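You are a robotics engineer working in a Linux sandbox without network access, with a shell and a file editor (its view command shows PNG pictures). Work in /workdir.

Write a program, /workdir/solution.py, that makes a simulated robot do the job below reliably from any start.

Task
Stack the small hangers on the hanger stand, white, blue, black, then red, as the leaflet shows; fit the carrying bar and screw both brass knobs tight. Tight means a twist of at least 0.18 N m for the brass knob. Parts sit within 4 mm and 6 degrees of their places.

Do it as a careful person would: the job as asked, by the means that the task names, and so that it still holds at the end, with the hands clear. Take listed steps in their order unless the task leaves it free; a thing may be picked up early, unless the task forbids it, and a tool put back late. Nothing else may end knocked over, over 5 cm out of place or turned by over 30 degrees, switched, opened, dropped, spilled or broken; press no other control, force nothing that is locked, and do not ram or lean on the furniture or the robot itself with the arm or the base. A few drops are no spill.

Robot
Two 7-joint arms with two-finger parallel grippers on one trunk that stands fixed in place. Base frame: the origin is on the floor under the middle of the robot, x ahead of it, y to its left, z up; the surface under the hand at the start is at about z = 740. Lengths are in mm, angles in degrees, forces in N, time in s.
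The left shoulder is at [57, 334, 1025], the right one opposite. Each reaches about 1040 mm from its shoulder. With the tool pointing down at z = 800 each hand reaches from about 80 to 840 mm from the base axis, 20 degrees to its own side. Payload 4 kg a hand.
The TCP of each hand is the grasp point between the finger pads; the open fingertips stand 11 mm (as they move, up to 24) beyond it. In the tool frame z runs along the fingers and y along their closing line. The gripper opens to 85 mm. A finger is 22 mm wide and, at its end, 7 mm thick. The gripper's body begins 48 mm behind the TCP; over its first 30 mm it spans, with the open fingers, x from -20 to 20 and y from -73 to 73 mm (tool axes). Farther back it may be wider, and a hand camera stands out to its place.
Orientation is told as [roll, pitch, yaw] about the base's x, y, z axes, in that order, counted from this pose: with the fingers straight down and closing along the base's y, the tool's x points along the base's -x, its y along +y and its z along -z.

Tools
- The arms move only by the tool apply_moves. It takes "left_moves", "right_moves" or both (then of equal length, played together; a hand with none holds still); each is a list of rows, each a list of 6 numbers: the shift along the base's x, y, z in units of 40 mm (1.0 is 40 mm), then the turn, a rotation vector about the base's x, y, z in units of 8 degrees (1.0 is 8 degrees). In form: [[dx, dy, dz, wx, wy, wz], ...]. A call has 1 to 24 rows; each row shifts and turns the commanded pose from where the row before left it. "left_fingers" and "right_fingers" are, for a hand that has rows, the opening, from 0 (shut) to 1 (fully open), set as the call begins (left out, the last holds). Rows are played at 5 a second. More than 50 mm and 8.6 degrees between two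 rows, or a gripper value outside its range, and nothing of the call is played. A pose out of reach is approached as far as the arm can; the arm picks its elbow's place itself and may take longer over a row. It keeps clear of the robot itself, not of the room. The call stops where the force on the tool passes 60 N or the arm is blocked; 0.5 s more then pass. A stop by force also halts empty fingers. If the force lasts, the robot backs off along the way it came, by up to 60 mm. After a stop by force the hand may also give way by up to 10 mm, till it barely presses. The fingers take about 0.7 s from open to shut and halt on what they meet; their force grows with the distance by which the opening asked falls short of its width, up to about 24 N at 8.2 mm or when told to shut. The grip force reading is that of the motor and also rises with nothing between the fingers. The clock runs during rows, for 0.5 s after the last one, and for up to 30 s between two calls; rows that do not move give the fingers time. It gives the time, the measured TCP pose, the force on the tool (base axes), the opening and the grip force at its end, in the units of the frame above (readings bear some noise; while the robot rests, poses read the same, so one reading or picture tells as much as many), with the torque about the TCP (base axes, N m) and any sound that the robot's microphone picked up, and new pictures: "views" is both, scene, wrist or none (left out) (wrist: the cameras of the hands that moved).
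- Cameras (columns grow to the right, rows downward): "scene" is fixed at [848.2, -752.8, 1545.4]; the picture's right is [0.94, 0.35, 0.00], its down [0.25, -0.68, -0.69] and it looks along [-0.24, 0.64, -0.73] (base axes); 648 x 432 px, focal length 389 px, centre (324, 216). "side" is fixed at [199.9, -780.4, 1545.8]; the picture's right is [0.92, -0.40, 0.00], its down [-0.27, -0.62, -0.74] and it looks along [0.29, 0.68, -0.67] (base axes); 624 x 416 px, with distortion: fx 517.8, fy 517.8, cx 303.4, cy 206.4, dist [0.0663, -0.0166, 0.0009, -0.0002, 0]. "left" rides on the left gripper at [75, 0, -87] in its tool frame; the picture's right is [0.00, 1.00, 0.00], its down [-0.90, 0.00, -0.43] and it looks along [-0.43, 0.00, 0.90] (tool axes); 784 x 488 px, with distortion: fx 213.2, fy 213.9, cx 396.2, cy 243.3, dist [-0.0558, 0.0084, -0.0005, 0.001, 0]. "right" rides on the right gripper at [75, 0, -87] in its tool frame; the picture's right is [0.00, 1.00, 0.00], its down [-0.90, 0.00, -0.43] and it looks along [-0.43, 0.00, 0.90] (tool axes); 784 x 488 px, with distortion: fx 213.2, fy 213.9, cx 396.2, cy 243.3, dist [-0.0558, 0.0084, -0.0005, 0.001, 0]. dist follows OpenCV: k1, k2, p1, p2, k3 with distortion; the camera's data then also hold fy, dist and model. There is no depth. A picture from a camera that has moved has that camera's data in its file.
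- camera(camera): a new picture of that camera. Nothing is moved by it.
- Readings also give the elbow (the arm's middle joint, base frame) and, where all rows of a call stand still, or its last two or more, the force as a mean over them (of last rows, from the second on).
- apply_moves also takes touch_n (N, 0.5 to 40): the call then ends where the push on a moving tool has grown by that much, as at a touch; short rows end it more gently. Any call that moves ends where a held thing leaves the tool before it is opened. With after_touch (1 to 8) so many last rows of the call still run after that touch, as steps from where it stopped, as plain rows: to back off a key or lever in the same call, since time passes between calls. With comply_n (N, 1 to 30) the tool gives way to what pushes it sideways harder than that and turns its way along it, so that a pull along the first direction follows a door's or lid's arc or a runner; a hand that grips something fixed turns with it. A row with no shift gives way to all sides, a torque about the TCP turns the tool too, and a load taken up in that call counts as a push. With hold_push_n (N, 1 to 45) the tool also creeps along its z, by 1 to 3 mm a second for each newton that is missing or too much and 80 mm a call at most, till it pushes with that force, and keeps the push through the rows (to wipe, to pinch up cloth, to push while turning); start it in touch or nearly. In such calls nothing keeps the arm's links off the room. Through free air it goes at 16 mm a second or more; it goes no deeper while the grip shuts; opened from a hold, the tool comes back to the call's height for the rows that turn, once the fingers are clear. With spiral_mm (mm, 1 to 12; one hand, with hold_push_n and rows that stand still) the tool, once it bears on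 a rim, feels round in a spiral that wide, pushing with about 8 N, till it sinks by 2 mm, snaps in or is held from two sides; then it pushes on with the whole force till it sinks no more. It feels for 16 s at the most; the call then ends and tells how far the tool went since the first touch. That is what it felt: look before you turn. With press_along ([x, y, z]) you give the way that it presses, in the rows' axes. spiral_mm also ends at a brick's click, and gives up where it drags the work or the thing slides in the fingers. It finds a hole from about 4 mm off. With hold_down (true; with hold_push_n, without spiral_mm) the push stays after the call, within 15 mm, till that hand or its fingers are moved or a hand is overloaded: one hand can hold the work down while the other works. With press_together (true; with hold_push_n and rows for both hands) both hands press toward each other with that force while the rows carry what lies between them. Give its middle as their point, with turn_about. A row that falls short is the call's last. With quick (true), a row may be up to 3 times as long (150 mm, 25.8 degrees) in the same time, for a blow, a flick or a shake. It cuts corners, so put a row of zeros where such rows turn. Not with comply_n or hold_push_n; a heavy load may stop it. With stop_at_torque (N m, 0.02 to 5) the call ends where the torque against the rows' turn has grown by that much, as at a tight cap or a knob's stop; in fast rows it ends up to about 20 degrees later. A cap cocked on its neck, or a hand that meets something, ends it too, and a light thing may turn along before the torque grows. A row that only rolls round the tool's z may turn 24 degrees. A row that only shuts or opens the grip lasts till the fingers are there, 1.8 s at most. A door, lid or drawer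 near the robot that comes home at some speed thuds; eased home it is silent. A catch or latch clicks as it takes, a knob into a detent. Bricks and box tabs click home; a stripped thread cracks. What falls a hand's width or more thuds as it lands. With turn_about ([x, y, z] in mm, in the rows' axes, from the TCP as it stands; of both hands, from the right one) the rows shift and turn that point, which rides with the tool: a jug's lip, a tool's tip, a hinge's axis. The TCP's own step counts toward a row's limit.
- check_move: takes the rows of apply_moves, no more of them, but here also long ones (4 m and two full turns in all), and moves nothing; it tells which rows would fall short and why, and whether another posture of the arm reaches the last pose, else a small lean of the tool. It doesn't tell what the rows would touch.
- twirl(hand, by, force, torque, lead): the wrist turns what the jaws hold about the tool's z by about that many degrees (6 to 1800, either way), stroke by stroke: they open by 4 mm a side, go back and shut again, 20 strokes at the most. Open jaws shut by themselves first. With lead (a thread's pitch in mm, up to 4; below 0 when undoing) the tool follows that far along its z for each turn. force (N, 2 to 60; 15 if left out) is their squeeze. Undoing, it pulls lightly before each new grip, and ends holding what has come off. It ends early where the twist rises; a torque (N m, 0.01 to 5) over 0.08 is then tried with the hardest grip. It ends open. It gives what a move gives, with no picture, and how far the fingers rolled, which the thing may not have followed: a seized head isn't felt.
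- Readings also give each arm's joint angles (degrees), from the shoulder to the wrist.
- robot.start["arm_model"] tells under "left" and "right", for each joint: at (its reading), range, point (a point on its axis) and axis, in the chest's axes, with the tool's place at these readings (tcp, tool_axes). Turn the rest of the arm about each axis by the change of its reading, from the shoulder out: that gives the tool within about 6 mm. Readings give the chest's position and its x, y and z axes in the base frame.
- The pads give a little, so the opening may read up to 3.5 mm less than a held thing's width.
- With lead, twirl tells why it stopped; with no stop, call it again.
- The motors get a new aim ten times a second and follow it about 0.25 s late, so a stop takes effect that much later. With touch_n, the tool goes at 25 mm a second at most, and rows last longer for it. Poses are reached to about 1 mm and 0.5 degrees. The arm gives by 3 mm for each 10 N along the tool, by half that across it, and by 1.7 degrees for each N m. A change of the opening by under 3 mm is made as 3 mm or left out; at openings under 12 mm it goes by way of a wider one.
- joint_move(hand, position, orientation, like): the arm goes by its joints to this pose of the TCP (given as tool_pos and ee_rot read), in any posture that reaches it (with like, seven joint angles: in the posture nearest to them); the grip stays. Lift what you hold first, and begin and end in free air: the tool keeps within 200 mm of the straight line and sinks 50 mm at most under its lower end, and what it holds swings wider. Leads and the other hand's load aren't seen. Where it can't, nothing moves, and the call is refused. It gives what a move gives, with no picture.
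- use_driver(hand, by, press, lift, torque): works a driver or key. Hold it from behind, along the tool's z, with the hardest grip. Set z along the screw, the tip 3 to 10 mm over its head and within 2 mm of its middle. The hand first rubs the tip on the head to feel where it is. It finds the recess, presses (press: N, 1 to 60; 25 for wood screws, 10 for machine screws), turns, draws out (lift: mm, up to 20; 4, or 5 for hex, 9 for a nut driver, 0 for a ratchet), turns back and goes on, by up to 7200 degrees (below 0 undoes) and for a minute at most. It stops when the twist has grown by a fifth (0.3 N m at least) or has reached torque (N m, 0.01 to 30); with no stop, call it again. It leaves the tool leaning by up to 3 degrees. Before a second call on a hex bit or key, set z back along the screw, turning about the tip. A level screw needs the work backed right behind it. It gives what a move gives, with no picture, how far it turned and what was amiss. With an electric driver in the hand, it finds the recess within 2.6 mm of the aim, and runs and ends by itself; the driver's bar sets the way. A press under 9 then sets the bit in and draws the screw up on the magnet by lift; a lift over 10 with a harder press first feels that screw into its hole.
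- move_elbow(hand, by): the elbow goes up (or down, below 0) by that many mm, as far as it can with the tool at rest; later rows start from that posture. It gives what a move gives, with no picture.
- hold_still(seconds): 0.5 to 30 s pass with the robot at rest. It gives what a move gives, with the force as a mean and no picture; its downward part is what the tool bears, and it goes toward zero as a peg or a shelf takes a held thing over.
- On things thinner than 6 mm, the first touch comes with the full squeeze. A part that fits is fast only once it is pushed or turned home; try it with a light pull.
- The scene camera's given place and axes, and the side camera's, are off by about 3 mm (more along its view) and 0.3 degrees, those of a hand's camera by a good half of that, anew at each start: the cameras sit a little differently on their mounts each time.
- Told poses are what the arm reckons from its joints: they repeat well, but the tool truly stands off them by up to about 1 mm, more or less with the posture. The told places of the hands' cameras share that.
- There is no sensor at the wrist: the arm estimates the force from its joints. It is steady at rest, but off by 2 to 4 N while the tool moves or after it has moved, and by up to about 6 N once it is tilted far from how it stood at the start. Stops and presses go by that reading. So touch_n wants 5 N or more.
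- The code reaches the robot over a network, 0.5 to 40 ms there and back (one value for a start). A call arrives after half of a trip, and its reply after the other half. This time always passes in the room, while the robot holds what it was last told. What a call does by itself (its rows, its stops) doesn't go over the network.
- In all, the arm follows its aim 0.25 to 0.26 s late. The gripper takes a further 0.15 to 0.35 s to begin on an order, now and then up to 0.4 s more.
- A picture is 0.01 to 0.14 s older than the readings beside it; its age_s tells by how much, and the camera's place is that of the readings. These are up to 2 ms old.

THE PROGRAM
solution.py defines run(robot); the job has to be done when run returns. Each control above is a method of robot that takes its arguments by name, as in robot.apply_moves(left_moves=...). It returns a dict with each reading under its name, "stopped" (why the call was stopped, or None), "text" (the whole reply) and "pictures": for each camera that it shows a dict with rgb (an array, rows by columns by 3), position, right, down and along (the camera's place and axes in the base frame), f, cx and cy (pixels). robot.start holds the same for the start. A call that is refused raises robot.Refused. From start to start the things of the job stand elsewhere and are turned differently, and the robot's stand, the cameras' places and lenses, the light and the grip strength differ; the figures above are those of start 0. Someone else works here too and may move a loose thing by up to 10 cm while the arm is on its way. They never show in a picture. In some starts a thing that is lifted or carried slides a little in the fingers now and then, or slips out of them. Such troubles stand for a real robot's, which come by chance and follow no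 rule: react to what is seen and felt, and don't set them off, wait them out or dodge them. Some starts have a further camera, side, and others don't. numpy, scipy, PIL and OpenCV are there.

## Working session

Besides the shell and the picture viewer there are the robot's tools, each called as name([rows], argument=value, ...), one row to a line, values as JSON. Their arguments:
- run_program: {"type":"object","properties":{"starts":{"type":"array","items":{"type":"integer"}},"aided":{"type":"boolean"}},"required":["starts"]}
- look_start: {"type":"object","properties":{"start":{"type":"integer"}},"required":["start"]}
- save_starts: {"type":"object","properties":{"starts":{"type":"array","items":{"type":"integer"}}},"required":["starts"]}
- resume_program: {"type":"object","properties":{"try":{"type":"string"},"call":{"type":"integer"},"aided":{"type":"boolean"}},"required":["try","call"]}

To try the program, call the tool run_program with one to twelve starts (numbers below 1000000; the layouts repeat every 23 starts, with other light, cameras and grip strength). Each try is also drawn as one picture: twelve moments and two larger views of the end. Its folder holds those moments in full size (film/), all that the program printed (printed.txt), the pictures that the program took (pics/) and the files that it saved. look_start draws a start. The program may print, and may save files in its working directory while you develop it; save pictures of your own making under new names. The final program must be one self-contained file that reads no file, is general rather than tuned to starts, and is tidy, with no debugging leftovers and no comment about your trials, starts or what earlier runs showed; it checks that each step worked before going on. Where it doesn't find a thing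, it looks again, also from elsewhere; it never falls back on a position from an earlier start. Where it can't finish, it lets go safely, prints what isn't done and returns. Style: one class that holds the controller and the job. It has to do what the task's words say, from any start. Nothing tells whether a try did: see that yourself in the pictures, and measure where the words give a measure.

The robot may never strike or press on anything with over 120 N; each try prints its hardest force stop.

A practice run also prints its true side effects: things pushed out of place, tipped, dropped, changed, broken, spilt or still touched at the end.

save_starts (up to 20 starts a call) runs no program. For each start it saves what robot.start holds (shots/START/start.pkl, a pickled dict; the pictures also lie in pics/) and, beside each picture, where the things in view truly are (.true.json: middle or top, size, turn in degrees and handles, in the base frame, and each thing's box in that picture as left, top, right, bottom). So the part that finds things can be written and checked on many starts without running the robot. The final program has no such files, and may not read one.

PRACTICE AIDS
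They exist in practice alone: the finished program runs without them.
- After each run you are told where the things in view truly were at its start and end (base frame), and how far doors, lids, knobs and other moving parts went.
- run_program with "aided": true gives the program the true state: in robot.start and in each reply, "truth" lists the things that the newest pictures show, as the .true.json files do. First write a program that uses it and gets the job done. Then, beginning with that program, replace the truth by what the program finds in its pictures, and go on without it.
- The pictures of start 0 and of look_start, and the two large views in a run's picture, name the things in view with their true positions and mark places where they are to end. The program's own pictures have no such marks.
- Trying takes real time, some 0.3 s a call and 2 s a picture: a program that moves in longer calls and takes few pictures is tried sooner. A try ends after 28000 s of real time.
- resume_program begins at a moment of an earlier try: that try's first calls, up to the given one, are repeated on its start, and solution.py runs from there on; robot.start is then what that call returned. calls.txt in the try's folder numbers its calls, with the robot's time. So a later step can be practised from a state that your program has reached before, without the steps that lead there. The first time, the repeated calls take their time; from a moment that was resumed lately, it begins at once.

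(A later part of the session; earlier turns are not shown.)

```bash
cd /workdir; cat src/g_job.py src/z_run.py tmp/dbg.py
```

```text
    # ------------------------------------------------------------------ handling parts

    def seat(self, name, post=1):
        """A part's frame in the stand's when it is in place."""
        if name in HANGERS:
            return self.frame(z=PLATE + HEIGHT['hanger'] * HANGERS.index(name))
        return self.frame(z=SHOULDER) if name == 'bar' else self.frame(post * POST, 0, SHOULDER + HEIGHT['bar'])

    def apart(self, name, f, g):
        """How far (mm) and by how much of a turn (degrees) two frames of a part differ."""
        change = np.linalg.inv(f) @ g
        turn = 0 if name in KNOBS else np.abs([self.heading(twin) for twin in self.twins(name, change)]).min()
        return np.linalg.norm(change[:3, 3]), max(turn, self.lean(change))

    def lower(self, hand, pose, pace=4):
        """Comes down gently till the pose or a touch. Returns the height that is left."""
        self.move(hand, pose, pace=pace, touch_n=7, rest=1)
        return self.pose(hand)[2] - pose[2]

    def lift_off(self, hand):
        """Lifts the load straight up, or first draws it out from under what overhangs it."""
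        low = self.shifted(hand, z=2.5)

        def cost(path):
            poses = self.steps(path, 3, 5)
            room = self.room(poses, WIDTH[self.kind(self.load[0])], load=self.load).min()
            return np.linalg.norm(path[1] - low) / 20 + 3 * max(4 - room, 0) + 3 * self.strain(hand, poses).max()

        outs = [low + np.r_[length * np.cos(angle), length * np.sin(angle), 0, 0, 0, 0]
                for length in (0, 12, 25, 40) for angle in np.radians(range(0, 360 if length else 1, 45))]
        self.move(hand, *min(([low, out, out + (0, 0, 42, 0, 0, 0)] for out in outs), key=cost), pace=10)

    def pick(self, name, hand, grip, twin):
        """Takes a part from where it lies. Returns False if it has to be planned anew."""
        kind, expected = self.kind(name), self.twins(name, self.where[name])[twin]
        taking = self.grips[kind][0][grip]
        self.tried.append((name, hand, grip))
        self.travel(hand, self.pose_for(hand, self.frame(z=45) @ expected @ taking), OPENING[kind])
        found = self.find(name, [self.look(hand)], 130)
        if found is None:
            raise RuntimeError(f'the {name} is not where it was')
        shift, turn = self.apart(name, expected, found)
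        if shift > 8 or turn > 5:
            self.tried.pop()
            return False
        source = min(self.twins(name, found), key=lambda f: np.linalg.norm(f - expected))
        pose = self.pose_for(hand, source @ taking)
        self.settle(hand, pose + (0, 0, 26, 0, 0, 0))
        if self.lower(hand, pose) > 2.5:
            raise RuntimeError(f'the fingers met something over the {name}')
        if not -3.5 < self.grip(hand, 0) - WIDTH[kind] < 3:
            raise RuntimeError(f'the fingers did not close on the {name}')
        x, _, z = (np.linalg.inv(self.tool(self.pose(hand))) @ source @ taking)[:3, 3]
        self.load = name, self.frame(x, 0, z) @ np.linalg.inv(taking)
        del self.where[name]
        self.lift_off(hand)
        self.measure_load(self.look(hand))
        return True

    def over(self, hand, goal, rise):
        """The hand's pose that holds its load so high over the goal."""
        return self.pose_for(hand, self.frame(z=rise) @ goal @ np.linalg.inv(self.load[1]))

    def let_go(self, hand, rise):
        kind = self.kind(self.load[0])
        self.where[self.load[0]] = self.tool(self.pose(hand)) @ self.load[1]
        self.load = None
        self.grip(hand, OPENING[kind])
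        self.move(hand, self.shifted(hand, z=rise), pace=15)

    def put_down(self, hand, goal):
        """Lays the load on the table."""
        name = self.load[0]
        self.travel(hand, self.over(hand, goal, 45))
        self.measure_load(self.look(hand))
        self.move(hand, self.over(hand, goal, 12), pace=15)
        self.lower(hand, self.over(hand, goal, -.5))
        self.let_go(hand, 45)
        if self.find(name, [self.look(hand)], 60) is None:
            raise RuntimeError(f'the {name} is not where it was laid')

    def aim(self, hand, seat):
        """Brings the load over the studs. Returns its goal, from pictures that show it together with the stand."""
        rise = STUD + 12 - seat[2, 3]
        for _ in range(4):
            self.travel(hand, self.viewpoint(hand, self.over(hand, self.where['stand'] @ seat, rise)))
            far = self.look(hand)
            self.measure_load(far)
            before = self.where['stand']
            stand = self.find('stand', [far], 130)
            if stand is None:
                raise RuntimeError('the stand is not where it was')
            if self.apart('stand', before, stand)[0] > 15:
                continue
            self.travel(hand, self.over(hand, stand @ seat, rise))
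            near = self.look(hand)
            self.measure_load(near)
            _, _, share = self.fit('stand', stand, [near], (1.5, 1.5, 1, .1, .1, .5))
            if share > .35:
                self.note('stand', self.fit('stand', stand, [far, near], ON_TABLE, radii=(2, 1.5, 1.5))[0])
                return self.where['stand'] @ seat
        raise RuntimeError('the stand cannot be measured')

    def next_shift(self, holes, misses):
        """The shift from the goal that most likely brings a part's holes (places along its x) over the studs.

        Each of the misses is a shift that failed, with which of the holes went on.
        """
        def fit(shifts):
            x, y, yaw = (errors[:, None, None] - shifts[:, None]).T
            return 1 / (1 + np.exp(4 * (np.hypot(x, y + np.radians(yaw) * np.array(holes)[:, None, None]) - 1)))

        steps = np.arange(-3.5, 3.6, .5)
        errors = np.array(list(itertools.product(steps, steps, (0, -.3, .3, -.6, .6) if any(holes) else (0,))))
        belief = np.exp(-((errors / (1.4, 1.1, .3)) ** 2).sum(1) / 2)
        for shift, went_on in misses:
            chance = fit(np.array([(*shift[:2, 3], self.heading(shift))]))[:, 0]
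            belief *= (np.where(np.array(went_on)[:, None], chance, 1 - chance) + .05).prod(0)
        x, y, yaw = errors[(fit(errors).prod(0) @ belief).argmax()]
        return self.frame(x, y, yaw=yaw)

    def thread_on(self, hand, seat, misses):
        """Lowers a hanger or the bar over both posts to its seat. Returns False, lifted clear, if it catches."""
        name, goal = self.load[0], self.aim(hand, seat)
        aim = goal @ self.next_shift((POST, -POST), misses)
        self.settle(hand, self.over(hand, aim, STUD + 5 - seat[2, 3]))
        top = self.shifted(hand, z=9)
        halfway = (SHOULDER - 20 if name in HANGERS else STUD - 9) - seat[2, 3]
        for rise, slack, tilt in ((halfway, 2, 3 if name in HANGERS else 2.2), (-.5, 3, 3)):
            short = self.lower(hand, self.over(hand, aim, rise), 4 if name in HANGERS else 2)
            shift = np.linalg.inv(goal) @ self.tool(self.pose(hand)) @ self.load[1]
            now = self.measure_load(self.look(hand), False)
            away, turn = self.apart(name, self.frame(z=rise) @ aim, now)
            if short > slack or turn > tilt or away > 5:
                misses.append((shift, [turn > tilt and now[2, 0] * end < 0 for end in (1, -1)]))
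                self.move(hand, top, pace=4)
                return False
        return True

    def confirm(self, name, seat, views):
        """Whether the pictures show a part in its seat."""
        goal = self.where['stand'] @ seat
        f, count, share = self.fit(name, goal, views, (3, 3, 2, 2, 2, 2), ignore=('stand',))
        shift, turn = self.apart(name, goal, f)
        return share > .3 and shift < 4 and turn < 4

    def mount_flat(self, hand, seat):
        name, misses = self.load[0], []
        while not self.thread_on(hand, seat, misses):
            if len(misses) == 6:
                raise RuntimeError(f'the {name} does not go over the posts')
        self.let_go(hand, max(45, STUD - 30 - seat[2, 3]))
        if not self.confirm(name, seat, [self.look(hand)]):
            raise RuntimeError(f'the {name} is not seen in its place')

    def find_stud(self, hand, seat):
        """A knob's seat as a close picture of its stud shows it, or None."""
        goal = self.where['stand'] @ seat
        pose = self.over(hand, goal, STUD + 15 - seat[2, 3])
        pose[:2] -= 40 * self.tool(pose)[:2, 0]
        self.travel(hand, pose)
        view = self.look(hand)
        self.measure_load(view)
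        starts = [self.frame(x, y) @ goal for x, y in itertools.product((0, -3, 3), repeat=2)]
        f, count, share = self.fit('stud', goal, [view], (5, 5, .3, .01, .01, .01), starts, tuple(self.where))
        return f if share > .55 and count > 10 else None

    def start_knob(self, hand, seat):
        """Tries the knob in the hand on its stud, spot by spot, till it drops on."""
        for _ in range(3):
            goal = self.find_stud(hand, seat)
            if goal is None:
                rough = self.aim(hand, seat)
                goal = self.find_stud(hand, seat)
                goal = rough if goal is None else goal
            misses = []
            while len(misses) < 7:
                aim = goal @ self.next_shift((0,), misses)
                self.settle(hand, self.over(hand, aim, STUD + 3 - seat[2, 3]))
                if self.lower(hand, self.over(hand, aim, 4), 1.5) < 5.8:
                    return
                misses.append((np.linalg.inv(goal) @ self.tool(self.pose(hand)) @ self.load[1], [False]))
            self.move(hand, self.shifted(hand, z=14), pace=8)
        raise RuntimeError(f'the {self.load[0]} does not go on its stud')

    def mount_knob(self, hand, seat):
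        name = self.load[0]
        self.start_knob(hand, seat)
        self.load = None
        self.grip(hand, OPENING['knob'])
        for _ in range(5):
            x, y, _, _, _, yaw = self.pose(hand)
            self.move(hand, np.array([x, y, TABLE + seat[2, 3] + TIP + 6, 0, 0, yaw]), rest=1)
            if self.call('twirl', hand=hand, by=720, force=20, torque=.3, lead=1.25):
                break
        self.where[name] = self.frame(*self.pose(hand)[:2], TABLE + seat[2, 3])
        self.move(hand, self.shifted(hand, z=45), pace=15, gap=OPENING['knob'])
        view = self.look(hand)
        self.find('stand', [view], 40)
        if not self.confirm(name, seat, [view]):
            raise RuntimeError(f'the {name} is not seen in its place')

    def slide(self, name, shift):
        """Slides a part over the table with the shut fingers pressed on its top."""
        _, hand, pose = self.press_poses(name, shift)
        expected = self.where[name]
        self.travel(hand, pose + (0, 0, 45, 0, 0, 0), 0)
        found = self.find(name, [self.look(hand)], 130)
        if found is None:
            raise RuntimeError(f'the {name} is not where it was')
        away, turn = self.apart(name, expected, found)
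        if away > 8 or turn > 5:
            return
        pose[:2] += found[:2, 3] - expected[:2, 3]
        self.settle(hand, pose + (0, 0, 10, 0, 0, 0))
        self.move(hand, pose - (0, 0, 4 if name == 'stand' else 2.5, 0, 0, 0), pace=3, rest=1)
        self.move(hand, self.shifted(hand, *shift), pace=5, rest=1)
        self.move(hand, self.shifted(hand, z=50), pace=15)
        self.note(name, self.frame(*shift) @ found)
        if self.find(name, [self.look(hand)], 130) is None:
            raise RuntimeError(f'the {name} is not where it was slid')

    # ------------------------------------------------------------------ the job

    def knob_cost(self, stand, post):
        """The least cost at which a hand can screw a knob on this post."""
        return min(self.put_costs(hand, KNOBS[0], stand @ self.seat(KNOBS[0], post)).min() for hand in HANDS)

    def bring_stand(self):
        """Slides the stand a little nearer if a hand couldn't stand upright over one of its studs."""
        for _ in range(3):
            stand = self.where['stand']
            if max(self.knob_cost(stand, post) for post in (1, -1)) < 1.3:
                return
            shifts = [(max(self.knob_cost(self.frame(*shift) @ stand, post) for post in (1, -1))
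                       + np.linalg.norm(shift) / 40, shift) for shift in self.slides('stand', 120)]
            cost, shift = min(shifts, key=lambda option: option[0], default=(np.inf, None))
            if cost == np.inf:
                return
            self.slide('stand', shift)

    def relay(self, name, put_costs):
        """Carries a part to a free place from which it can be taken to its seat."""
        headings = [0] if name in KNOBS else range(0, 360, 45)
        for goal in itertools.islice(self.free_places(name, headings), 40):
            if self.choose(name, goal, put_costs)[0] < 4:
                plan = self.choose(name, self.where[name], {h: self.put_costs(h, name, goal) for h in HANDS})
                if plan[0] < np.inf:
                    if self.pick(name, *plan[1:4]):
                        self.put_down(plan[1], self.twins(name, goal)[plan[4]])
                    return
        raise RuntimeError(f'the {name} cannot be reached')

    def fetch(self, name, seat):
        """Gets a part into a hand that can take it to its seat. Returns the hand, and the seat as it will be met."""
        for _ in range(6):
            put_costs = {hand: self.put_costs(hand, name, self.where['stand'] @ seat) for hand in HANDS}
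            plan = self.choose(name, self.where[name], put_costs)
            if plan[0] > 4.5 and name not in KNOBS:
                options = [(self.choose(name, self.frame(*shift) @ self.where[name], put_costs)[0]
                            + 1 + np.linalg.norm(shift) / 150, shift) for shift in self.slides(name, 150)]
                options.sort(key=lambda option: option[0])
                shift = next((shift for cost, shift in options
                              if cost < plan[0] and self.press_poses(name, shift)[0] < np.inf), None)
                if shift is not None:
                    self.slide(name, shift)
                    continue
            if plan[0] == np.inf:
                self.relay(name, put_costs)
            elif self.pick(name, *plan[1:4]):
                return plan[1], self.twins(name, seat)[plan[4]]
        raise RuntimeError(f'the {name} could not be taken')

    def free_post(self, name):
        """The post for a knob: one without a knob, and best so that each knob is near the hand that needs it."""
        taken = [np.sign(self.seated[knob][0, 3]) for knob in KNOBS if knob in self.seated]
        if taken:
            return -taken[0]
        other = KNOBS[name == KNOBS[0]]
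        return 1 if (self.where[name][1, 3] - self.where[other][1, 3]) * self.where['stand'][1, 0] > 0 else -1

    def clear_way(self, name):
        """Moves away a knob that lies where the hangers are to hang over the stand, or close by the bar."""
        for knob in KNOBS:
            if name in (HANGERS[0], 'bar'):
                f = self.where['stand' if name in HANGERS else name]
                if self.distance(name, f, self.where[knob][:3, 3]) < 40:
                    goal = self.where['stand'] @ self.seat(knob, self.free_post(knob))
                    self.relay(knob, {hand: self.put_costs(hand, knob, goal) for hand in HANDS})

    def install(self, name):
        self.bring_stand()
        self.clear_way(name)
        hand, seat = self.fetch(name, self.seat(name, self.free_post(name) if name in KNOBS else 1))
        (self.mount_knob if name in KNOBS else self.mount_flat)(hand, seat)
        self.seated[name] = seat

    def free_hands(self):
        """Lays down what a hand still holds and takes both hands out of the way."""
        for hand in sorted(HANDS, key=lambda h: self.pose(h)[2]):
            if self.load and self.last[hand + '_finger_gap'] < WIDTH[self.kind(self.load[0])] - 4:
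                self.load = None
            if not self.load:
                self.grip(hand, max(self.last[hand + '_finger_gap'] + 8, 28) if self.pose(hand)[2] < 900 else 30)
            self.move(hand, self.shifted(hand, z=np.clip(905 - self.pose(hand)[2], 0, 130 if self.load else 60)), pace=10)
            if self.load:
                self.lay_aside(hand)
            self.park(hand)

    def lay_aside(self, hand):
        """Lays the load on the nearest free place."""
        name = self.load[0]
        now = self.tool(self.pose(hand)) @ self.load[1]
        places = itertools.islice(self.free_places(name, self.heading(now) + np.array([0, 45, -45, 90, -90])), 60)
        goal = min(places, key=lambda f: np.linalg.norm(f[:2, 3] - now[:2, 3]) / 300 + self.visit_costs(
            hand, (f @ np.linalg.inv(self.load[1]))[None], 45, OPENING[self.kind(name)], ())[0])
        self.put_down(hand, goal)

    def run(self):
        order = HANGERS + ('bar',) + KNOBS
        for attempt in range(8):
            try:
                if attempt:
                    self.free_hands()
                self.survey()
                for name in order:
                    if name not in self.seated:
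                        self.install(name)
                break
            except (RuntimeError, self.robot.Refused) as trouble:
                self.report(trouble)
        self.free_hands()


def run(robot):
    Caddy(robot).run()


import pickle, sys, time, traceback
np.set_printoptions(precision=1, suppress=True, linewidth=200)
def P6(f): return np.r_[f[:3,3],Rotation.from_matrix(f[:3,:3]).as_euler('xyz',degrees=True)]
class Dev(Caddy):
    n=0; k=0
    def __init__(s,robot):
        s.log=open('log.txt','w'); super().__init__(robot); s.worst=1e9; s.truth=[]
    def say(s,*a): print(f"[{s.n} t{s.last['time']:.0f}]",*a,file=s.log,flush=True)
    def call(s,control,**a):
        st=super().call(control,**a); s.n+=1; l=s.last
        h=a.get('hand') or ('left' if 'left_moves' in a else 'right')
        s.worst=min(s.worst,s.wall-l['left_elbow'][1])
        s.say('   .',control,h,len(a.get(h+'_moves',[])),s.read_pose(l,h),'F',np.array(l[h+'_force']),'Tz',l[h+'_ft_torque'][2],'gap',l[h+'_finger_gap'],l[h+'_grip_force'],'q7',l[h+'_joint angles'][6],'%.0f'%s.posture(h,s.pose(h)[None])[2][0],'el',np.array(l[h+'_elbow']),st or '',l.get('fingers rolled',''),[x for x in l['text'].split('\n') if 'sound' in x or 'heard' in x or 'microph' in x] or '')
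        if l.get('truth'): s.truth=l['truth']
        if control=='twirl' or 'spiral_mm' in a: s.say('TEXT',{k:v for k,v in l.items() if not k.startswith(('left','right','chest','pict','truth','text'))},[x for x in l['text'].split('\n') if not x.startswith(('left','right','chest','time'))])
        return st
    def make_view(s,reply,hand):
        v=super().make_view(reply,hand); s.k+=1; v['id']=s.k
        pickle.dump(dict(reply={k:x for k,x in reply.items() if k!='text'},hand=hand,mount=s.mount[hand],mounts=dict(s.mount),wall=s.wall,where=dict(s.where),load=s.load,seated=dict(s.seated),call=s.n),open(f'v{s.k:03}.pkl','wb'))
        return v
    def err(s,name,f):
        kind=s.kind(name)
        if kind=='stud':
            T=[t for t in s.truth if t['name']=='hanger stand']
            if not T: return ''
            P=s.place(s.frame(*T[0]['centre'][:2],740,yaw=T[0]['yaw']),[(122,-28,108),(-122,-28,108)])-f[:3,3]
            return f'err {-P[np.linalg.norm(P,axis=1).argmin()]}'
        nm={'hanger':'small hanger','knob':'brass knob','bar':'carrying bar','stand':'hanger stand'}[kind]
        c=s.place(f,{'hanger':(0,60.5,5),'knob':(0,0,11),'bar':(0,0,6),'stand':(0,28,60)}[kind])
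        T=[t for t in s.truth if t['name']==nm]
        if not T: return ''
        t=min(T,key=lambda t:np.linalg.norm(c-t['centre']))
        return f"err {c-t['centre']} {0 if kind=='knob' else (s.heading(f)-t['yaw']+90)%180-90:.1f} tilt {t['tilt']}"
    def fit(s,name,prior,views,*a,**k):
        f,c,sh=super().fit(name,prior,views,*a,**k)
        s.say(' fit',sys._getframe(1).f_code.co_name,name,[v['id'] for v in views],P6(f),'d',P6(np.linalg.inv(prior)@f),f'n{c:.0f} sh{sh:.2f}',s.err(name,f))
        return f,c,sh
    def match(s,kind,*a,**k):
        f,sc=super().match(kind,*a,**k); s.say(' match',kind,P6(f),f'{sc:.2f}'); return f,sc
    def pick(s,name,hand,grip,twin):
        s.say('PICK',name,hand,s.poses_of(s.grips[s.kind(name)][0][grip])[0]); return super().pick(name,hand,grip,twin)
    def next_shift(s,holes,misses):
        r=super().next_shift(holes,misses)
        if misses: s.say('MISS',P6(misses[-1][0]),misses[-1][1],'next',P6(r))
        return r
    def find_stud(s,hand,seat):
        s.goal=super().find_stud(hand,seat); return s.goal
    def start_knob(s,hand,seat):
        super().start_knob(hand,seat)
        if s.goal is not None: s.say('DROPPED at',(s.tool(s.pose(hand))@s.load[1]-s.goal)[:3,3]@s.tool(s.pose(hand))[:3,:3])
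    def report(s,t):
        tb=traceback.extract_tb(t.__traceback__); s.say('TROUBLE',t,[x.name for x in tb if x.name!='g'][1:]); print(f'!{s.n}',str(t)[:110]); s.nt=getattr(s,'nt',0)+1
        if s.nt>=s.maxt: raise SystemError('stop')
    maxt=3
def wrapm(n):
    def g(s,*a,**k):
        s.say(n.upper(),*[x if not isinstance(x,np.ndarray) or x.ndim<2 else P6(x) for x in a if not isinstance(x,(dict,list))]); r=getattr(Caddy,n)(s,*a,**k)
        if n in('thread_on','confirm','lower'): s.say(n,'->',r)
        return r
    setattr(Dev,n,g)
for n in('slide','relay','aim','thread_on','confirm','install','survey','lower','put_down','free_hands'):
    if hasattr(Caddy,n): wrapm(n)
def run(robot):
    d=Dev(robot); t0=time.process_time()
    try: d.run()
    except Exception as e:
        d.say(traceback.format_exc()); print('EXC',repr(e))
    print('seated',len(d.seated),'wall',d.wall,'elbow gap',round(d.worst),'cpu',round(time.process_time()-t0))
```

View /workdir/start0/pics/000_scene.png

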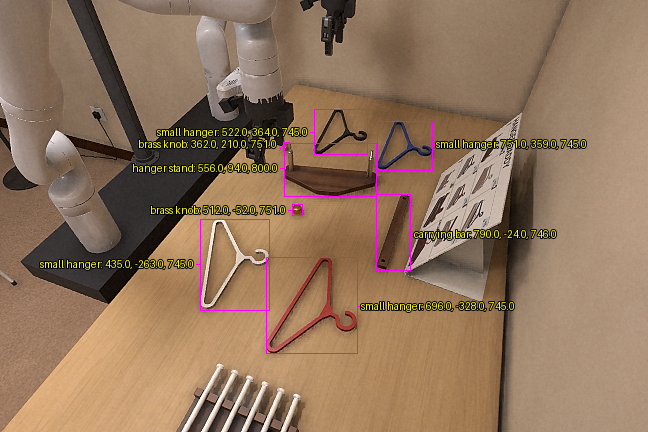

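```bash
cd /workdir; ls runs | tail -20; cat tmp/lg.sh tmp/ms.sh tmp/pv.py tmp/mkres.py; cat tmp/k7.py; grep -n "TROUBLE\|PICK\|SLIDE\|RELAY\|MISS" runs/021_start8/log.txt runs/021_start10/log.txt runs/021_start15/log.txt | cut -c1-260
```

```text
015_start1
015_start2
015_start3
015_start9
016_start3
017_start1
017_start2
017_start3
017_start9
018_start2
019_start2
020_start2
021_start0
021_start10
021_start15
021_start5
021_start7
021_start8
022_start7
023_start7
#!/bin/bash
# usage: lg.sh run from to  -> compact log incl. calls
awk -v a=${2:-0} -v b=${3:-99999} '{ if (match($0,/^\[[0-9]+/)) n=substr($0,2,RLENGTH-1)+0; if (n>=a && n<=b) print }' /workdir/runs/$1/log.txt | sed -E 's/ +/ /g; s/\[ /[/g; s/ \]/]/g; s/apply_moves //; s/ el \[[^]]*\]//' | cut -c1-${W:-190}
#!/bin/bash
W=200 /workdir/tmp/lg.sh $1 $2 $3 | grep -E "measure_load|lower ->|MISS|TROUBLE|PICK|fit aim|fit confirm" | sed -E 's/fit measure_load/L/; s/fit aim/A/; s/np\.//g; s/lower -> (-?[0-9]+\.[0-9]).*/lower \1/' | cut -c1-150
# usage: pv.py run id [id..] [--crop] : overlays of pickled views
exec(open('/workdir/tmp/off.py').read())
import pickle
def loadv(run,i):
    d=pickle.load(open(f'/workdir/runs/{run}/v{i:03}.pkl','rb'))
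    c=blank(); c.mount[d['hand']]=d['mount']; c.where=d['where']; c.seated=d['seated']; c.load=d['load']; c.wall=700
    v=c.make_view(d['reply'],d['hand'])
    return c,v,d
if __name__=='__main__':
    run=sys.argv[1]; ims=[]
    for i in sys.argv[2:]:
        c,v,d=loadv(run,int(i))
        im=d['reply']['pictures'][d['hand']]['rgb'][:,:,::-1].copy()
        ims.append(im)
    n=len(ims); 
    if n%2: ims.append(ims[0]*0)
    cv2.imwrite('/workdir/tmp/a.png',np.vstack([np.hstack(ims[i:i+2]) for i in range(0,len(ims),2)]))
# usage: mkres.py run viewid  -> prints snippet defining restore(robot)
import sys,pickle,base64,glob
d=pickle.load(open(f'/workdir/runs/{sys.argv[1]}/v{int(sys.argv[2]):03}.pkl','rb'))
st=dict(mounts=d['mounts'],wall=d['wall'],where=d['where'],load=d['load'],seated=d['seated'],lens={k:v for k,v in d['reply']['pictures'][d['hand']].items() if k in('f','fy','cx','cy','dist')})
print("import base64\nSTATE=pickle.loads(base64.b64decode(%r))"%base64.b64encode(pickle.dumps(st)).decode())
print('''def restore(robot):
    MODEL.update(robot.start)
    class R:
        start=MODEL
        def __getattr__(s,k): return getattr(robot,k)
    d=Dev(R()); d.robot=robot; d.last=robot.start
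    d.mount,d.wall,d.where,d.load,d.seated=(STATE[k] for k in('mounts','wall','where','load','seated'))
    for h in HANDS:
        d.lens[h]=dict(STATE['lens'],free=np.ones((488,784),np.uint8))
        d.blind.update({(h,k):d.blind_costs(h,k) for k in WIDTH})
    return d
''')
s=pickle.load(open('/workdir/shots/0/start.pkl','rb'))
print('MODEL=',repr({'arm_model':s['arm_model']}))
import sys; B=sys.argv; sys.argv=sys.argv[:1]
exec(open('/workdir/tmp/k3.py').read())
RUNS='015_start9 017_start1 017_start2 017_start3 021_start0 021_start7 021_start5 021_start8'.split()
def seqs(want,runs=RUNS,most=9):
    S=[]
    for run in runs:
        cur=None
        for line in open(f'/workdir/runs/{run}/log.txt'):
            if 'PICK' in line: cur=[]; S.append((run,cur))
            m=re.search(r'fit measure_load (.*) \[(\d+)\]',line)
            if m and Caddy.kind(m[1])==want and len(cur)<most: cur.append(int(m[2]))
    return [s for s in S if s[1]]
def go(want,label,S,verbose=False):
    E=[]
    for run,ids in S:
        load=None; out=[]
        for i in ids:
            c,v,d=loadv(run,i)
            if load: c.load=load
            f0=v['tool']@c.load[1]
            if want=='hanger' and 755<f0[2,3]<795 and load: continue
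            f=c.measure_load(v,False); load=c.load; e=terr(c,d['reply']['truth'],load[0],f)
            if e is None: continue
            if abs(e[4])>90: e[4]=c.lean(f)-(180-(c.lean(f)-e[4]))
            E.append(e); out.append(f"{i}:{e[0]:.1f},{e[1]:.1f},{e[2]:.1f},{e[4]:.1f}")
        if verbose: print(run,*out)
    E=np.array(E); print(label,len(E),'rms',np.sqrt((E**2).mean(0)),'mean',E.mean(0),'max',np.abs(E).max(0),flush=True)
if len(B)>1: exec(B[1])
runs/021_start8/log.txt:32:[12 t23] PICK white right [  0.  -13.   25.5   0.    0.  180. ]
runs/021_start8/log.txt:82:[35 t70] PICK blue left [  0.  -13.   25.5   0.    0.  180. ]
runs/021_start8/log.txt:134:[58 t110] MISS [ 0.7 -0.3 63.6  0.  -0.1 -0.2] [np.False_, np.False_] next [-1.  0.  0.  0.  0.  0.]
runs/021_start8/log.txt:155:[67 t126] PICK black left [ -45.    48.6   25.5    0.     0.  -156. ]
runs/021_start8/log.txt:157:[68 t130] TROUBLE the left arm stopped: stopped in row 11 (left hand): the arm was blocked (upper arm on something outside); the commanded pose is now the measured one ['install', 'fetch', 'pick', 'pick', 'travel', 'follow', 'move']
runs/021_start8/log.txt:195:[88 t173] PICK black left [  0.  -13.   25.5   0.    0.  180. ]
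runs/021_start8/log.txt:201:[90 t181] PICK black left [  0.  -13.   25.5   0.    0.  180. ]
runs/021_start8/log.txt:249:[111 t220] PICK red right [  0.  -13.   25.5   0.    0.  180. ]
runs/021_start8/log.txt:299:[134 t268] PICK bar left [  7.9   4.1  32.  -10.   20.   -0. ]
runs/021_start8/log.txt:349:[157 t315] PICK first knob right [ 0.  0. 27.  0.  0.  0.]
runs/021_start8/log.txt:398:[183 t547] PICK second knob left [ 0.  0. 27.  0.  0.  0.]
runs/021_start8/log.txt:417:[195 t574] TROUBLE there is no clear way for the left hand ['install', 'mount_knob', 'start_knob', 'start_knob', 'find_stud', 'find_stud', 'travel', 'follow', 'route']
runs/021_start8/log.txt:421:[196 t577] TROUBLE there is no clear way for the left hand ['free_hands', 'lay_aside', 'put_down', 'travel', 'follow', 'route']
runs/021_start10/log.txt:32:[12 t22] PICK white right [  4.1 -13.   27.1   0.   10.    0. ]
runs/021_start10/log.txt:80:[33 t70] PICK blue left [ -4.1 -13.   27.1   0.   10.  180. ]
runs/021_start10/log.txt:130:[56 t118] PICK black right [  0.  -13.   25.5   0.    0.  180. ]
runs/021_start10/log.txt:180:[79 t166] PICK red right [  0.  -13.   25.5   0.    0.    0. ]
runs/021_start10/log.txt:229:[101 t209] RELAY bar
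runs/021_start10/log.txt:230:[101 t209] TROUBLE the bar cannot be reached ['install', 'fetch', 'relay']
runs/021_start10/log.txt:264:[121 t258] RELAY bar
runs/021_start10/log.txt:265:[121 t258] TROUBLE the bar cannot be reached ['install', 'fetch', 'relay']
runs/021_start10/log.txt:299:[141 t303] RELAY bar
runs/021_start10/log.txt:300:[141 t303] TROUBLE the bar cannot be reached ['install', 'fetch', 'relay']
runs/021_start15/log.txt:32:[12 t22] SLIDE stand [-40.8  19.    0. ]
runs/021_start15/log.txt:47:[20 t45] SLIDE stand [-40.8  19.    0. ]
runs/021_start15/log.txt:62:[28 t60] SLIDE stand [-40.8  19.    0. ]
runs/021_start15/log.txt:77:[36 t74] PICK white right [ 41.3  50.3  27.1   0.  -10.  -24. ]
runs/021_start15/log.txt:128:[60 t130] SLIDE stand [-40.8  19.    0. ]
runs/021_start15/log.txt:143:[68 t144] SLIDE stand [-40.8  19.    0. ]
runs/021_start15/log.txt:160:[78 t168] SLIDE stand [-27.2  12.7   0. ]
runs/021_start15/log.txt:166:[80 t174] TROUBLE the stand is not where it was ['install', 'bring_stand', 'slide']
runs/021_start15/log.txt:206:[100 t216] SLIDE stand [-27.2  12.7   0. ]
runs/021_start15/log.txt:221:[108 t235] TROUBLE the stand is not where it was slid ['install', 'bring_stand', 'slide']
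runs/021_start15/log.txt:261:[128 t279] SLIDE stand [-27.2  12.7   0. ]
runs/021_start15/log.txt:276:[136 t298] TROUBLE the stand is not where it was slid ['install', 'bring_stand', 'slide']
```

```bash
cd /workdir; sed -n '148,160p;395,425p' runs/021_start8/log.txt | sed -E 's/ +/ /g' | cut -c1-250; grep -n "fit find " runs/021_start8/log.txt | head -9 | cut -c1-120; ls runs/021_start8 runs/021_start8/film | head -40 | tr '\n' ' '
```

```text
[65 t124] . apply_moves left 5 [ 583.2 70.9 795.3 -0.6 0.1 -175.6] F [ 0.6 0.6 -0.4] Tz 0.09 gap 28.1 0.0 q7 -69.7 -31 el [ 455.9 348.9 1166. ] 
[66 t126] . apply_moves left 5 [ 582.9 71.3 856.9 -0.6 0.2 -175.6] F [ 1.5 0.4 -1. ] Tz 0.06 gap 28.1 0.1 q7 -67.5 -31 el [ 443. 348.1 1198.1] 
[67 t126] . apply_moves left 1 [ 582.9 71.2 856.5 -0.6 0.2 -175.6] F [ 1.6 0.4 -1. ] Tz 0.06 gap 28.1 0.1 q7 -67.5 -31 el [ 443. 348.1 1198.1] 
[67 t126] CONFIRM blue [ 0. 0. 30. 0. 0. 0.]
[67 t126] fit confirm blue [25] [582.3 84.5 771.5 -0.1 -0.7 4.1] d [-0.6 0.5 1.5 -0.1 -0.7 -0.2] n332 sh0.88 err [1. 0.9 1.4] 0.1 tilt 0
[67 t126] confirm -> True
[67 t126] INSTALL black
[67 t126] PICK black left [ -45. 48.6 25.5 0. 0. -156. ]
[68 t130] . apply_moves left 12 [518.4 399.8 819.4 -0.2 0.1 117.5] F [-0.3 -0.4 -0.5] Tz 0.09 gap 28.1 0.0 q7 14.9 72 el [ 309.9 629.8 1180.9] stopped in row 11 (left hand): the arm was blocked (upper arm on something outside); the commanded pose is 
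[68 t130] TROUBLE the left arm stopped: stopped in row 11 (left hand): the arm was blocked (upper arm on something outside); the commanded pose is now the measured one ['install', 'fetch', 'pick', 'pick', 'travel', 'follow', 'move']
[68 t130] FREE_HANDS
[69 t132] . apply_moves left 5 [518.4 399.9 819.3 -0.1 0.1 117.5] F [-0.3 -0.5 -0.6] Tz 0.08 gap 35.9 0.1 q7 14.9 72 el [ 310. 630.8 1181. ] 
[70 t133] . apply_moves left 6 [518.8 399.8 879.5 -0.2 0.1 117.5] F [-1.2 -0.8 1.4] Tz -0.07 gap 35.9 0.1 q7 18.0 72 el [ 296.9 622.3 1215.1] 
[183 t547] fit confirm first knob [55] [460.3 72.6 847.5 0.2 -0.1 124.5] d [-1. 1.3 -0.5 0.2 -0.1 -0. ] n47 sh0.82 err [ 0.4 -1.4 -0.5] 0.0 tilt 0
[183 t547] confirm -> True
[183 t547] INSTALL second knob
[183 t547] PICK second knob left [ 0. 0. 27. 0. 0. 0.]
[184 t551] . apply_moves right 16 [ 290.1 -479.7 1080.3 0. 0.1 169.8] F [ 1. -0.2 1. ] Tz -0.04 gap 29.6 0.1 q7 15.9 22 el [ 7.8 -349.2 1442.1] 
[185 t552] . move_elbow right 0 [ 290.4 -479.3 1080.1 0.1 0. 169.8] F [ 0.8 -0.2 0.9] Tz -0.05 gap 29.6 0.2 q7 15.8 22 el [ 9.1 -348.9 1442. ] 
[186 t556] . apply_moves left 20 [446.8 243.6 812.1 0.1 0.1 44.9] F [ 0.4 1.5 -0.3] Tz 0.03 gap 44.5 0.0 q7 82.8 123 el [ 316.9 420.9 1345.9] 
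[187 t557] . apply_moves left 1 [446.7 244. 812.3 0. 0.1 45. ] F [ 0.5 1.4 -0.3] Tz 0.03 gap 44.5 0.1 q7 82.7 123 el [ 316.1 421.1 1345.9] 
[187 t557] match knob [452. 249. 740. 0. 0. 0.] 0.97
[187 t557] fit find second knob [56] [448.7 246.7 739.7 0. -0. -0.2] d [ 2.7 1.7 -0.3 0. -0. -0.1] n53 sh0.89 err [-0.3 0.7 -0.3] 0.0 tilt 0
[187 t557] fit find second knob [56] [448.8 246.7 739.5 0. -0. -0.1] d [-3.2 -2.3 -0.5 0. -0. -0.1] n53 sh0.89 err [-0.2 0.7 -0.5] 0.0 tilt 0
[188 t558] . apply_moves left 3 [448.4 246.6 797.5 0.2 -0.3 45. ] F [ 0.7 -1.6 0.6] Tz 0.06 gap 44.5 0.0 q7 80.9 122 el [ 325.9 418.9 1339. ] 
[189 t559] . apply_moves left 2 [448.4 247.3 793. -0.4 0. 45. ] F [ 0.5 -0.3 -1.1] Tz 0.09 gap 44.5 0.0 q7 80.7 124 el [ 328.1 422.1 1336. ] 
[189 t559] LOWER left [ 448.8 246.7 767. 0. 0. -315.1]
[190 t562] . apply_moves left 8 [449.1 246.8 766.9 0.1 0.2 45. ] F [ 1.8 -1.4 -1.3] Tz 0.03 gap 44.5 0.0 q7 78.8 124 el [ 345.9 412.9 1323. ] 
[190 t562] lower -> -0.10000000000002274
[191 t563] . apply_moves left 5 [449.4 246.6 767. 0.1 0.2 45. ] F [ 0.4 -0.5 -1.2] Tz 0.08 gap 27.6 32.9 q7 78.8 124 el [ 346. 412.9 1321.9] 
[192 t565] . apply_moves left 7 [449. 247.3 811.5 0.1 0.2 45. ] F [ 1. 0.3 -1.9] Tz -0.01 gap 27.6 32.9 q7 82.9 124 el [ 317.9 426. 1342.9] 
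[193 t566] . apply_moves left 1 [449. 247. 811.2 0.1 0.2 45. ] F [ 0.9 0.3 -1.8] Tz -0.01 gap 27.6 33.2 q7 82.8 124 el [ 319.1 426.1 1343.1] 
[193 t566] fit measure_load second knob [57] [448.7 246.8 783.3 0.1 0.2 45. ] d [ 0. 0. -0.9 -0. -0. -0. ] n51 sh0.99 err [ 0.7 0.8 -1.7] 0.0 tilt 0
[194 t573] . apply_moves left 24 [663.4 145.7 980.1 0.1 0. 49.1] F [-0.1 0.9 -0.7] Tz -0.09 gap 27.6 32.9 q7 89.2 114 el [ 439.1 348.9 1206.8] 
[195 t574] . apply_moves left 2 [666.8 145.4 975.5 -0.2 -0.1 49.1] F [ 0.4 0.6 -1.5] Tz 0.11 gap 27.6 32.4 q7 89.2 114 el [ 439.9 350. 1205. ] 
[195 t574] TROUBLE there is no clear way for the left hand ['install', 'mount_knob', 'start_knob', 'start_knob', 'find_stud', 'find_stud', 'travel', 'follow', 'route']
[195 t574] FREE_HANDS
[196 t577] . apply_moves left 1 [667. 145.5 975.8 -0.3 0. 49.1] F [ 0.3 0.5 -1.6] Tz 0.12 gap 27.6 33.1 q7 89.3 114 el [ 439.9 350. 1205. ] 
[196 t577] PUT_DOWN left [580. -40. 740. 0. 0. 94.1]
[196 t577] TROUBLE there is no clear way for the left hand ['free_hands', 'lay_aside', 'put_down', 'travel', 'follow', 'route']
[196 t577] Traceback (most recent call last):
 File "solution.py", line 1150, in run
 self.free_hands()
 ~~~~~~~~~~~~~~~^^
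16:[12 t23]  fit find stand [3, 4, 7, 8] [582.3  84.6 738.4  -0.1   0.1   4.4] d [-1.9 -2.2 -1.6 -0.1  0.1 -1.6] n524 sh
18:[12 t23]  fit find bar [3, 4, 7, 8] [814.1  80.2 739.4   0.   -0.  -97.2] d [ 1.  -0.8 -0.6  0.  -0.   1.8] n189 sh0.
20:[12 t23]  fit find white [3, 4, 7, 8] [ 597.  -179.4  739.8   -0.     0.    80.5] d [ 0.7 -0.9 -0.2 -0.   0.  -0.5] n
22:[12 t23]  fit find blue [3, 4, 7, 8] [704.9 450.6 741.    0.    0.  -92.3] d [-0.7  0.9  1.   0.   0.   0.7] n268 sh0
24:[12 t23]  fit find black [3, 4, 7, 8] [ 445.8  452.2  740.    -0.     0.1 -102.2] d [-2.1 -0.6  0.  -0.   0.1 -0.2] n
26:[12 t23]  fit find red [3, 4, 7, 8] [ 689.2 -244.6  739.     0.    -0.   -82.3] d [ 2.1  2.9 -1.   0.  -0.  -1.3] n43
28:[12 t23]  fit find first knob [3, 4, 7, 8] [700.  -43.3 738.   -0.    0.    0.1] d [ 2.  -1.3 -2.  -0.   0.   0.1] n1
30:[12 t23]  fit find second knob [3, 4, 7, 8] [445.9 245.3 739.7   0.   -0.   -0.1] d [-3.1 -0.7 -0.3  0.  -0.  -0.1] n
38:[16 t33]  fit find white [9] [ 597.9 -177.5  740.2    0.    -0.1   80.6] d [ 2.1 -0.6  0.2  0.  -0.1  0.1] n384 sh0.9
runs/021_start8: calls.txt film film.png log.txt pics printed.txt solution.py v001.pkl v002.pkl v003.pkl v004.pkl v005.pkl v006.pkl v007.pkl v008.pkl v009.pkl v010.pkl v011.pkl v012.pkl v013.pkl v014.pkl v015.pkl v016.pkl v017.pkl v018.pkl v019.pkl v020.pkl v021.pkl v022.pkl v023.pkl v024.pkl v025.pkl v026.pkl v027.pkl v028.pkl v029.pkl v030.pkl v031.pkl v032.pkl 
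```

```bash
cd /workdir; grep -E "\. (apply_moves|move_elbow) left|PICK" runs/021_start8/log.txt | sed -n '1,48p' | sed -E 's/ +/ /g; s/F \[.*gap [0-9.]+ [0-9.]+//; s/apply_moves //' | cut -c1-150; python3 -c "
import pickle
s=pickle.load(open('shots/0/start.pkl','rb'))
import numpy as np
np.set_printoptions(precision=3,suppress=True)
for h in('left','right'):
  m=s['arm_model'][h]
  for k in m: print(h,k,np.array(m[k]).tolist())
"
```

```text
[1 t2] . left 4 [ 469.9 240.1 1040.6 0. -0.2 19.9]  q7 109.0 148 el [ 275. 487. 1350.9] 
[2 t2] . left 1 [ 469.7 240. 1040.2 -0.1 -0.2 19.9]  q7 109.0 148 el [ 275.1 488. 1350.8] 
[3 t4] . left 7 [ 670.3 240.5 1009.8 0. -19.7 19.9]  q7 112.4 142 el [ 356.9 435. 1304. ] 
[4 t5] . left 1 [ 670. 240.5 1010.1 0. -19.8 19.9]  q7 112.3 141 el [ 356.9 435. 1304. ] 
[5 t10] . left 23 [ 289.9 413.7 1080.2 0.3 0. -169.8]  q7 32.2 11 el [ 54.9 210.1 1427.9] 
[6 t11] . move_elbow left 0 [ 289.8 413.7 1080.5 0.3 0. -169.9]  q7 27.4 11 el [ 37.8 231. 1434. ] 
[12 t23] PICK white right [ 0. -13. 25.5 0. 0. 180. ]
[13 t28] . left 3 [ 289.9 470.4 1079.5 -0.2 -0.1 -169.9]  q7 32.3 22 el [ 57. 265. 1441.2] 
[14 t29] . move_elbow left 0 [ 289.9 470. 1079.5 -0.3 -0.1 -169.9]  q7 32.3 22 el [ 56.9 263.9 1441.1] 
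[35 t70] PICK blue left [ 0. -13. 25.5 0. 0. 180. ]
[38 t79] . left 14 [691.9 450.8 810.9 0.1 -0.1 87.5]  q7 83.4 104 el [ 395.8 502.9 1211.1] 
[39 t80] . left 1 [691.7 450.8 811.1 0. -0.1 87.6]  q7 83.3 103 el [ 395.1 503. 1212.2] 
[40 t81] . left 3 [689.6 450.9 795.4 0.1 -0.1 87.6]  q7 82.5 103 el [ 397. 506. 1204.9] 
[41 t82] . left 2 [690.1 451.6 791.7 0.1 -0.1 87.5]  q7 82.6 104 el [ 398. 506.9 1202.9] 
[42 t84] . left 8 [690.5 450.8 766.2 0.2 0.3 88. ]  q7 81.7 103 el [ 403.9 510. 1187.9] 
[43 t86] . left 5 [690.4 450.8 766.2 -0.2 0.5 88. ]  q7 81.6 104 el [ 402. 513. 1188.9] 
[44 t88] . left 7 [690.6 450.9 810.7 -0.2 0.6 88. ]  q7 83.1 104 el [ 392.8 506. 1211.9] 
[45 t89] . left 1 [690.5 450.7 810.1 -0.2 0.5 88. ]  q7 83.1 104 el [ 393.9 505.9 1212.1] 
[46 t93] . left 14 [ 575.7 159.3 963.4 -0.1 -0.1 -175.7]  q7 -38.4 -23 el [ 327. 334.9 1349.8] 
[47 t94] . left 1 [ 575.7 159.6 963.4 -0.1 -0.1 -175.7]  q7 -38.3 -22 el [ 327. 334.9 1349.8] 
[48 t96] . left 5 [ 583.8 72. 899.3 0.3 0.3 -175.1]  q7 -64.6 -31 el [ 426.9 346.9 1229.9] 
[49 t97] . left 1 [ 583.8 72. 899.2 0.3 0.3 -175.2]  q7 -64.6 -31 el [ 426.8 346. 1229.9] 
[50 t98] . left 2 [ 582.5 71.6 896.2 -0.2 0.6 -175.7]  q7 -65.4 -31 el [ 429.9 347. 1224.2] 
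[51 t99] . left 2 [ 582.6 71.5 891.2 -0.1 0.6 -175.7]  q7 -65.6 -31 el [ 431.9 346.9 1222. ] 
[52 t101] . left 14 [ 583.5 71.4 859.2 -0.1 0.6 -175.8]  q7 -66.8 -31 el [ 439. 349.1 1207. ] stopped in row 10 (left hand): the force on the tool cha
[53 t102] . left 1 [ 583.4 71.3 859. 0. 0.6 -175.6]  q7 -67.0 -31 el [ 439. 349.9 1207. ] 
[54 t105] . left 11 [ 581.7 71.1 900.2 -0.1 0.6 -175.3]  q7 -65.7 -31 el [ 429.1 346.9 1226.9] 
[55 t106] . left 5 [ 576.2 162. 963.9 -0.1 -0.1 -175.3]  q7 -58.6 -23 el [ 394.9 418. 1265. ] 
[56 t107] . left 1 [ 576.3 161.8 964.3 -0.1 0. -175.3]  q7 -58.7 -23 el [ 394.1 417.8 1264.8] 
[57 t110] . left 5 [ 583.5 71.3 898. -0.1 0.2 -175.8]  q7 -65.5 -31 el [ 434. 347.8 1215.9] 
[58 t110] . left 1 [ 583.6 71.4 898.4 -0.1 0.3 -175.8]  q7 -65.5 -31 el [ 434.2 347.8 1217. ] 
[59 t112] . left 2 [ 583.2 70.7 895.8 -0.2 0.3 -175.8]  q7 -65.7 -31 el [ 434.9 348. 1216. ] 
[60 t112] . left 2 [ 583.1 70.5 891.2 -0.1 0.2 -175.3]  q7 -66.4 -31 el [ 435.8 347.9 1213.9] 
[61 t116] . left 14 [ 583.1 71. 840.6 -0.3 0.3 -175.7]  q7 -68.1 -31 el [ 447.1 350.8 1189.9] 
[62 t117] . left 1 [ 583.1 70.9 840.7 -0.3 0.2 -175.6]  q7 -68.1 -31 el [ 447.1 350. 1190. ] 
[63 t120] . left 13 [ 583.2 70.4 796.1 -0.3 0.6 -175.6]  q7 -70.2 -31 el [ 456. 351. 1168.1] 
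[64 t120] . left 1 [ 583.3 70.5 796.1 -0.3 0.6 -175.6]  q7 -70.2 -31 el [ 456. 351. 1168.1] 
[65 t124] . left 5 [ 583.2 70.9 795.3 -0.6 0.1 -175.6]  q7 -69.7 -31 el [ 455.9 348.9 1166. ] 
[66 t126] . left 5 [ 582.9 71.3 856.9 -0.6 0.2 -175.6]  q7 -67.5 -31 el [ 443. 348.1 1198.1] 
[67 t126] . left 1 [ 582.9 71.2 856.5 -0.6 0.2 -175.6]  q7 -67.5 -31 el [ 443. 348.1 1198.1] 
[67 t126] PICK black left [ -45. 48.6 25.5 0. 0. -156. ]
[68 t130] . left 12 [518.4 399.8 819.4 -0.2 0.1 117.5]  q7 14.9 72 el [ 309.9 629.8 1180.9] stopped in row 11 (left hand): the arm was blocked (upper 
[69 t132] . left 5 [518.4 399.9 819.3 -0.1 0.1 117.5]  q7 14.9 72 el [ 310. 630.8 1181. ] 
[70 t133] . left 6 [518.8 399.8 879.5 -0.2 0.1 117.5]  q7 18.0 72 el [ 296.9 622.3 1215.1] 
[71 t136] . left 11 [ 289.1 468.9 1080. -0.1 0.1 -170.3]  q7 -27.4 23 el [ -8. 569. 1363.8] 
[72 t139] . move_elbow left 0 [ 289.5 469.9 1080.2 -0.1 0. -169.9]  q7 11.5 22 el [ -1. 361.1 1440. ] 
[77 t148] . left 23 [ 470.2 239.8 1040.1 0.1 -0.1 19.7]  q7 155.6 148 el [ 167. 269.9 1426.9] 
[78 t149] . left 1 [ 470. 239.8 1040.3 0.1 -0.1 19.8]  q7 155.5 148 el [ 165.9 271.2 1427.9] 
left at [-34.37, 28.09, -62.45, 78.75, 24.76, 87.55, 153.81]
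left range [[-175.0, 175.0], [-126.0, 126.0], [-175.0, 175.0], [2.0, 145.0], [-175.0, 175.0], [-117.0, 117.0], [-175.0, 175.0]]
left point [[60.0, 330.0, -128.4], [57.0, 334.4, 0.0], [135.1, 395.6, 185.6], [214.4, 446.3, 373.9], [399.0, 349.3, 367.9], [493.9, 302.5, 363.5], [494.1, 302.5, 196.0]]
left axis [[0.0, 0.0, -1.0], [-0.5645, 0.8254, 0.0], [0.3886, 0.2658, 0.8822], [0.3846, 0.8233, -0.4175], [0.897, -0.4401, -0.0415], [0.4405, 0.8978, 0.0012], [0.0016, 0.0005, -1.0]]
left slides [False, False, False, False, False, False, False]
left tcp [494.3, 302.5, 54.0]
left tool_axes [[-1.0, -0.0009, -0.0016], [-0.0009, 1.0, 0.0005], [0.0016, 0.0005, -1.0]]
right at [-6.8, 30.72, -44.85, 75.06, 21.33, 82.56, 143.38]
right range [[-175.0, 175.0], [-126.0, 126.0], [-175.0, 175.0], [2.0, 145.0], [-175.0, 175.0], [-117.0, 117.0], [-175.0, 175.0]]
right point [[60.0, -330.0, -128.4], [59.4, -335.3, 0.0], [165.3, -354.4, 180.9], [268.8, -362.2, 364.0], [431.4, -234.0, 339.5], [515.6, -171.2, 325.9], [515.7, -171.0, 158.5]]
right axis [[0.0, 0.0, 1.0], [0.1184, 0.993, 0.0], [-0.5073, 0.0605, -0.8597], [-0.5181, 0.7758, 0.3603], [-0.7961, -0.5913, 0.1284], [-0.5963, 0.8028, -0.0005], [-0.0011, -0.0002, 1.0]]
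right slides [False, False, False, False, False, False, False]
right tcp [515.9, -171.0, 16.4]
right tool_axes [[-1.0, 0.0002, -0.0011], [0.0002, 1.0, 0.0002], [0.0011, 0.0002, -1.0]]
```

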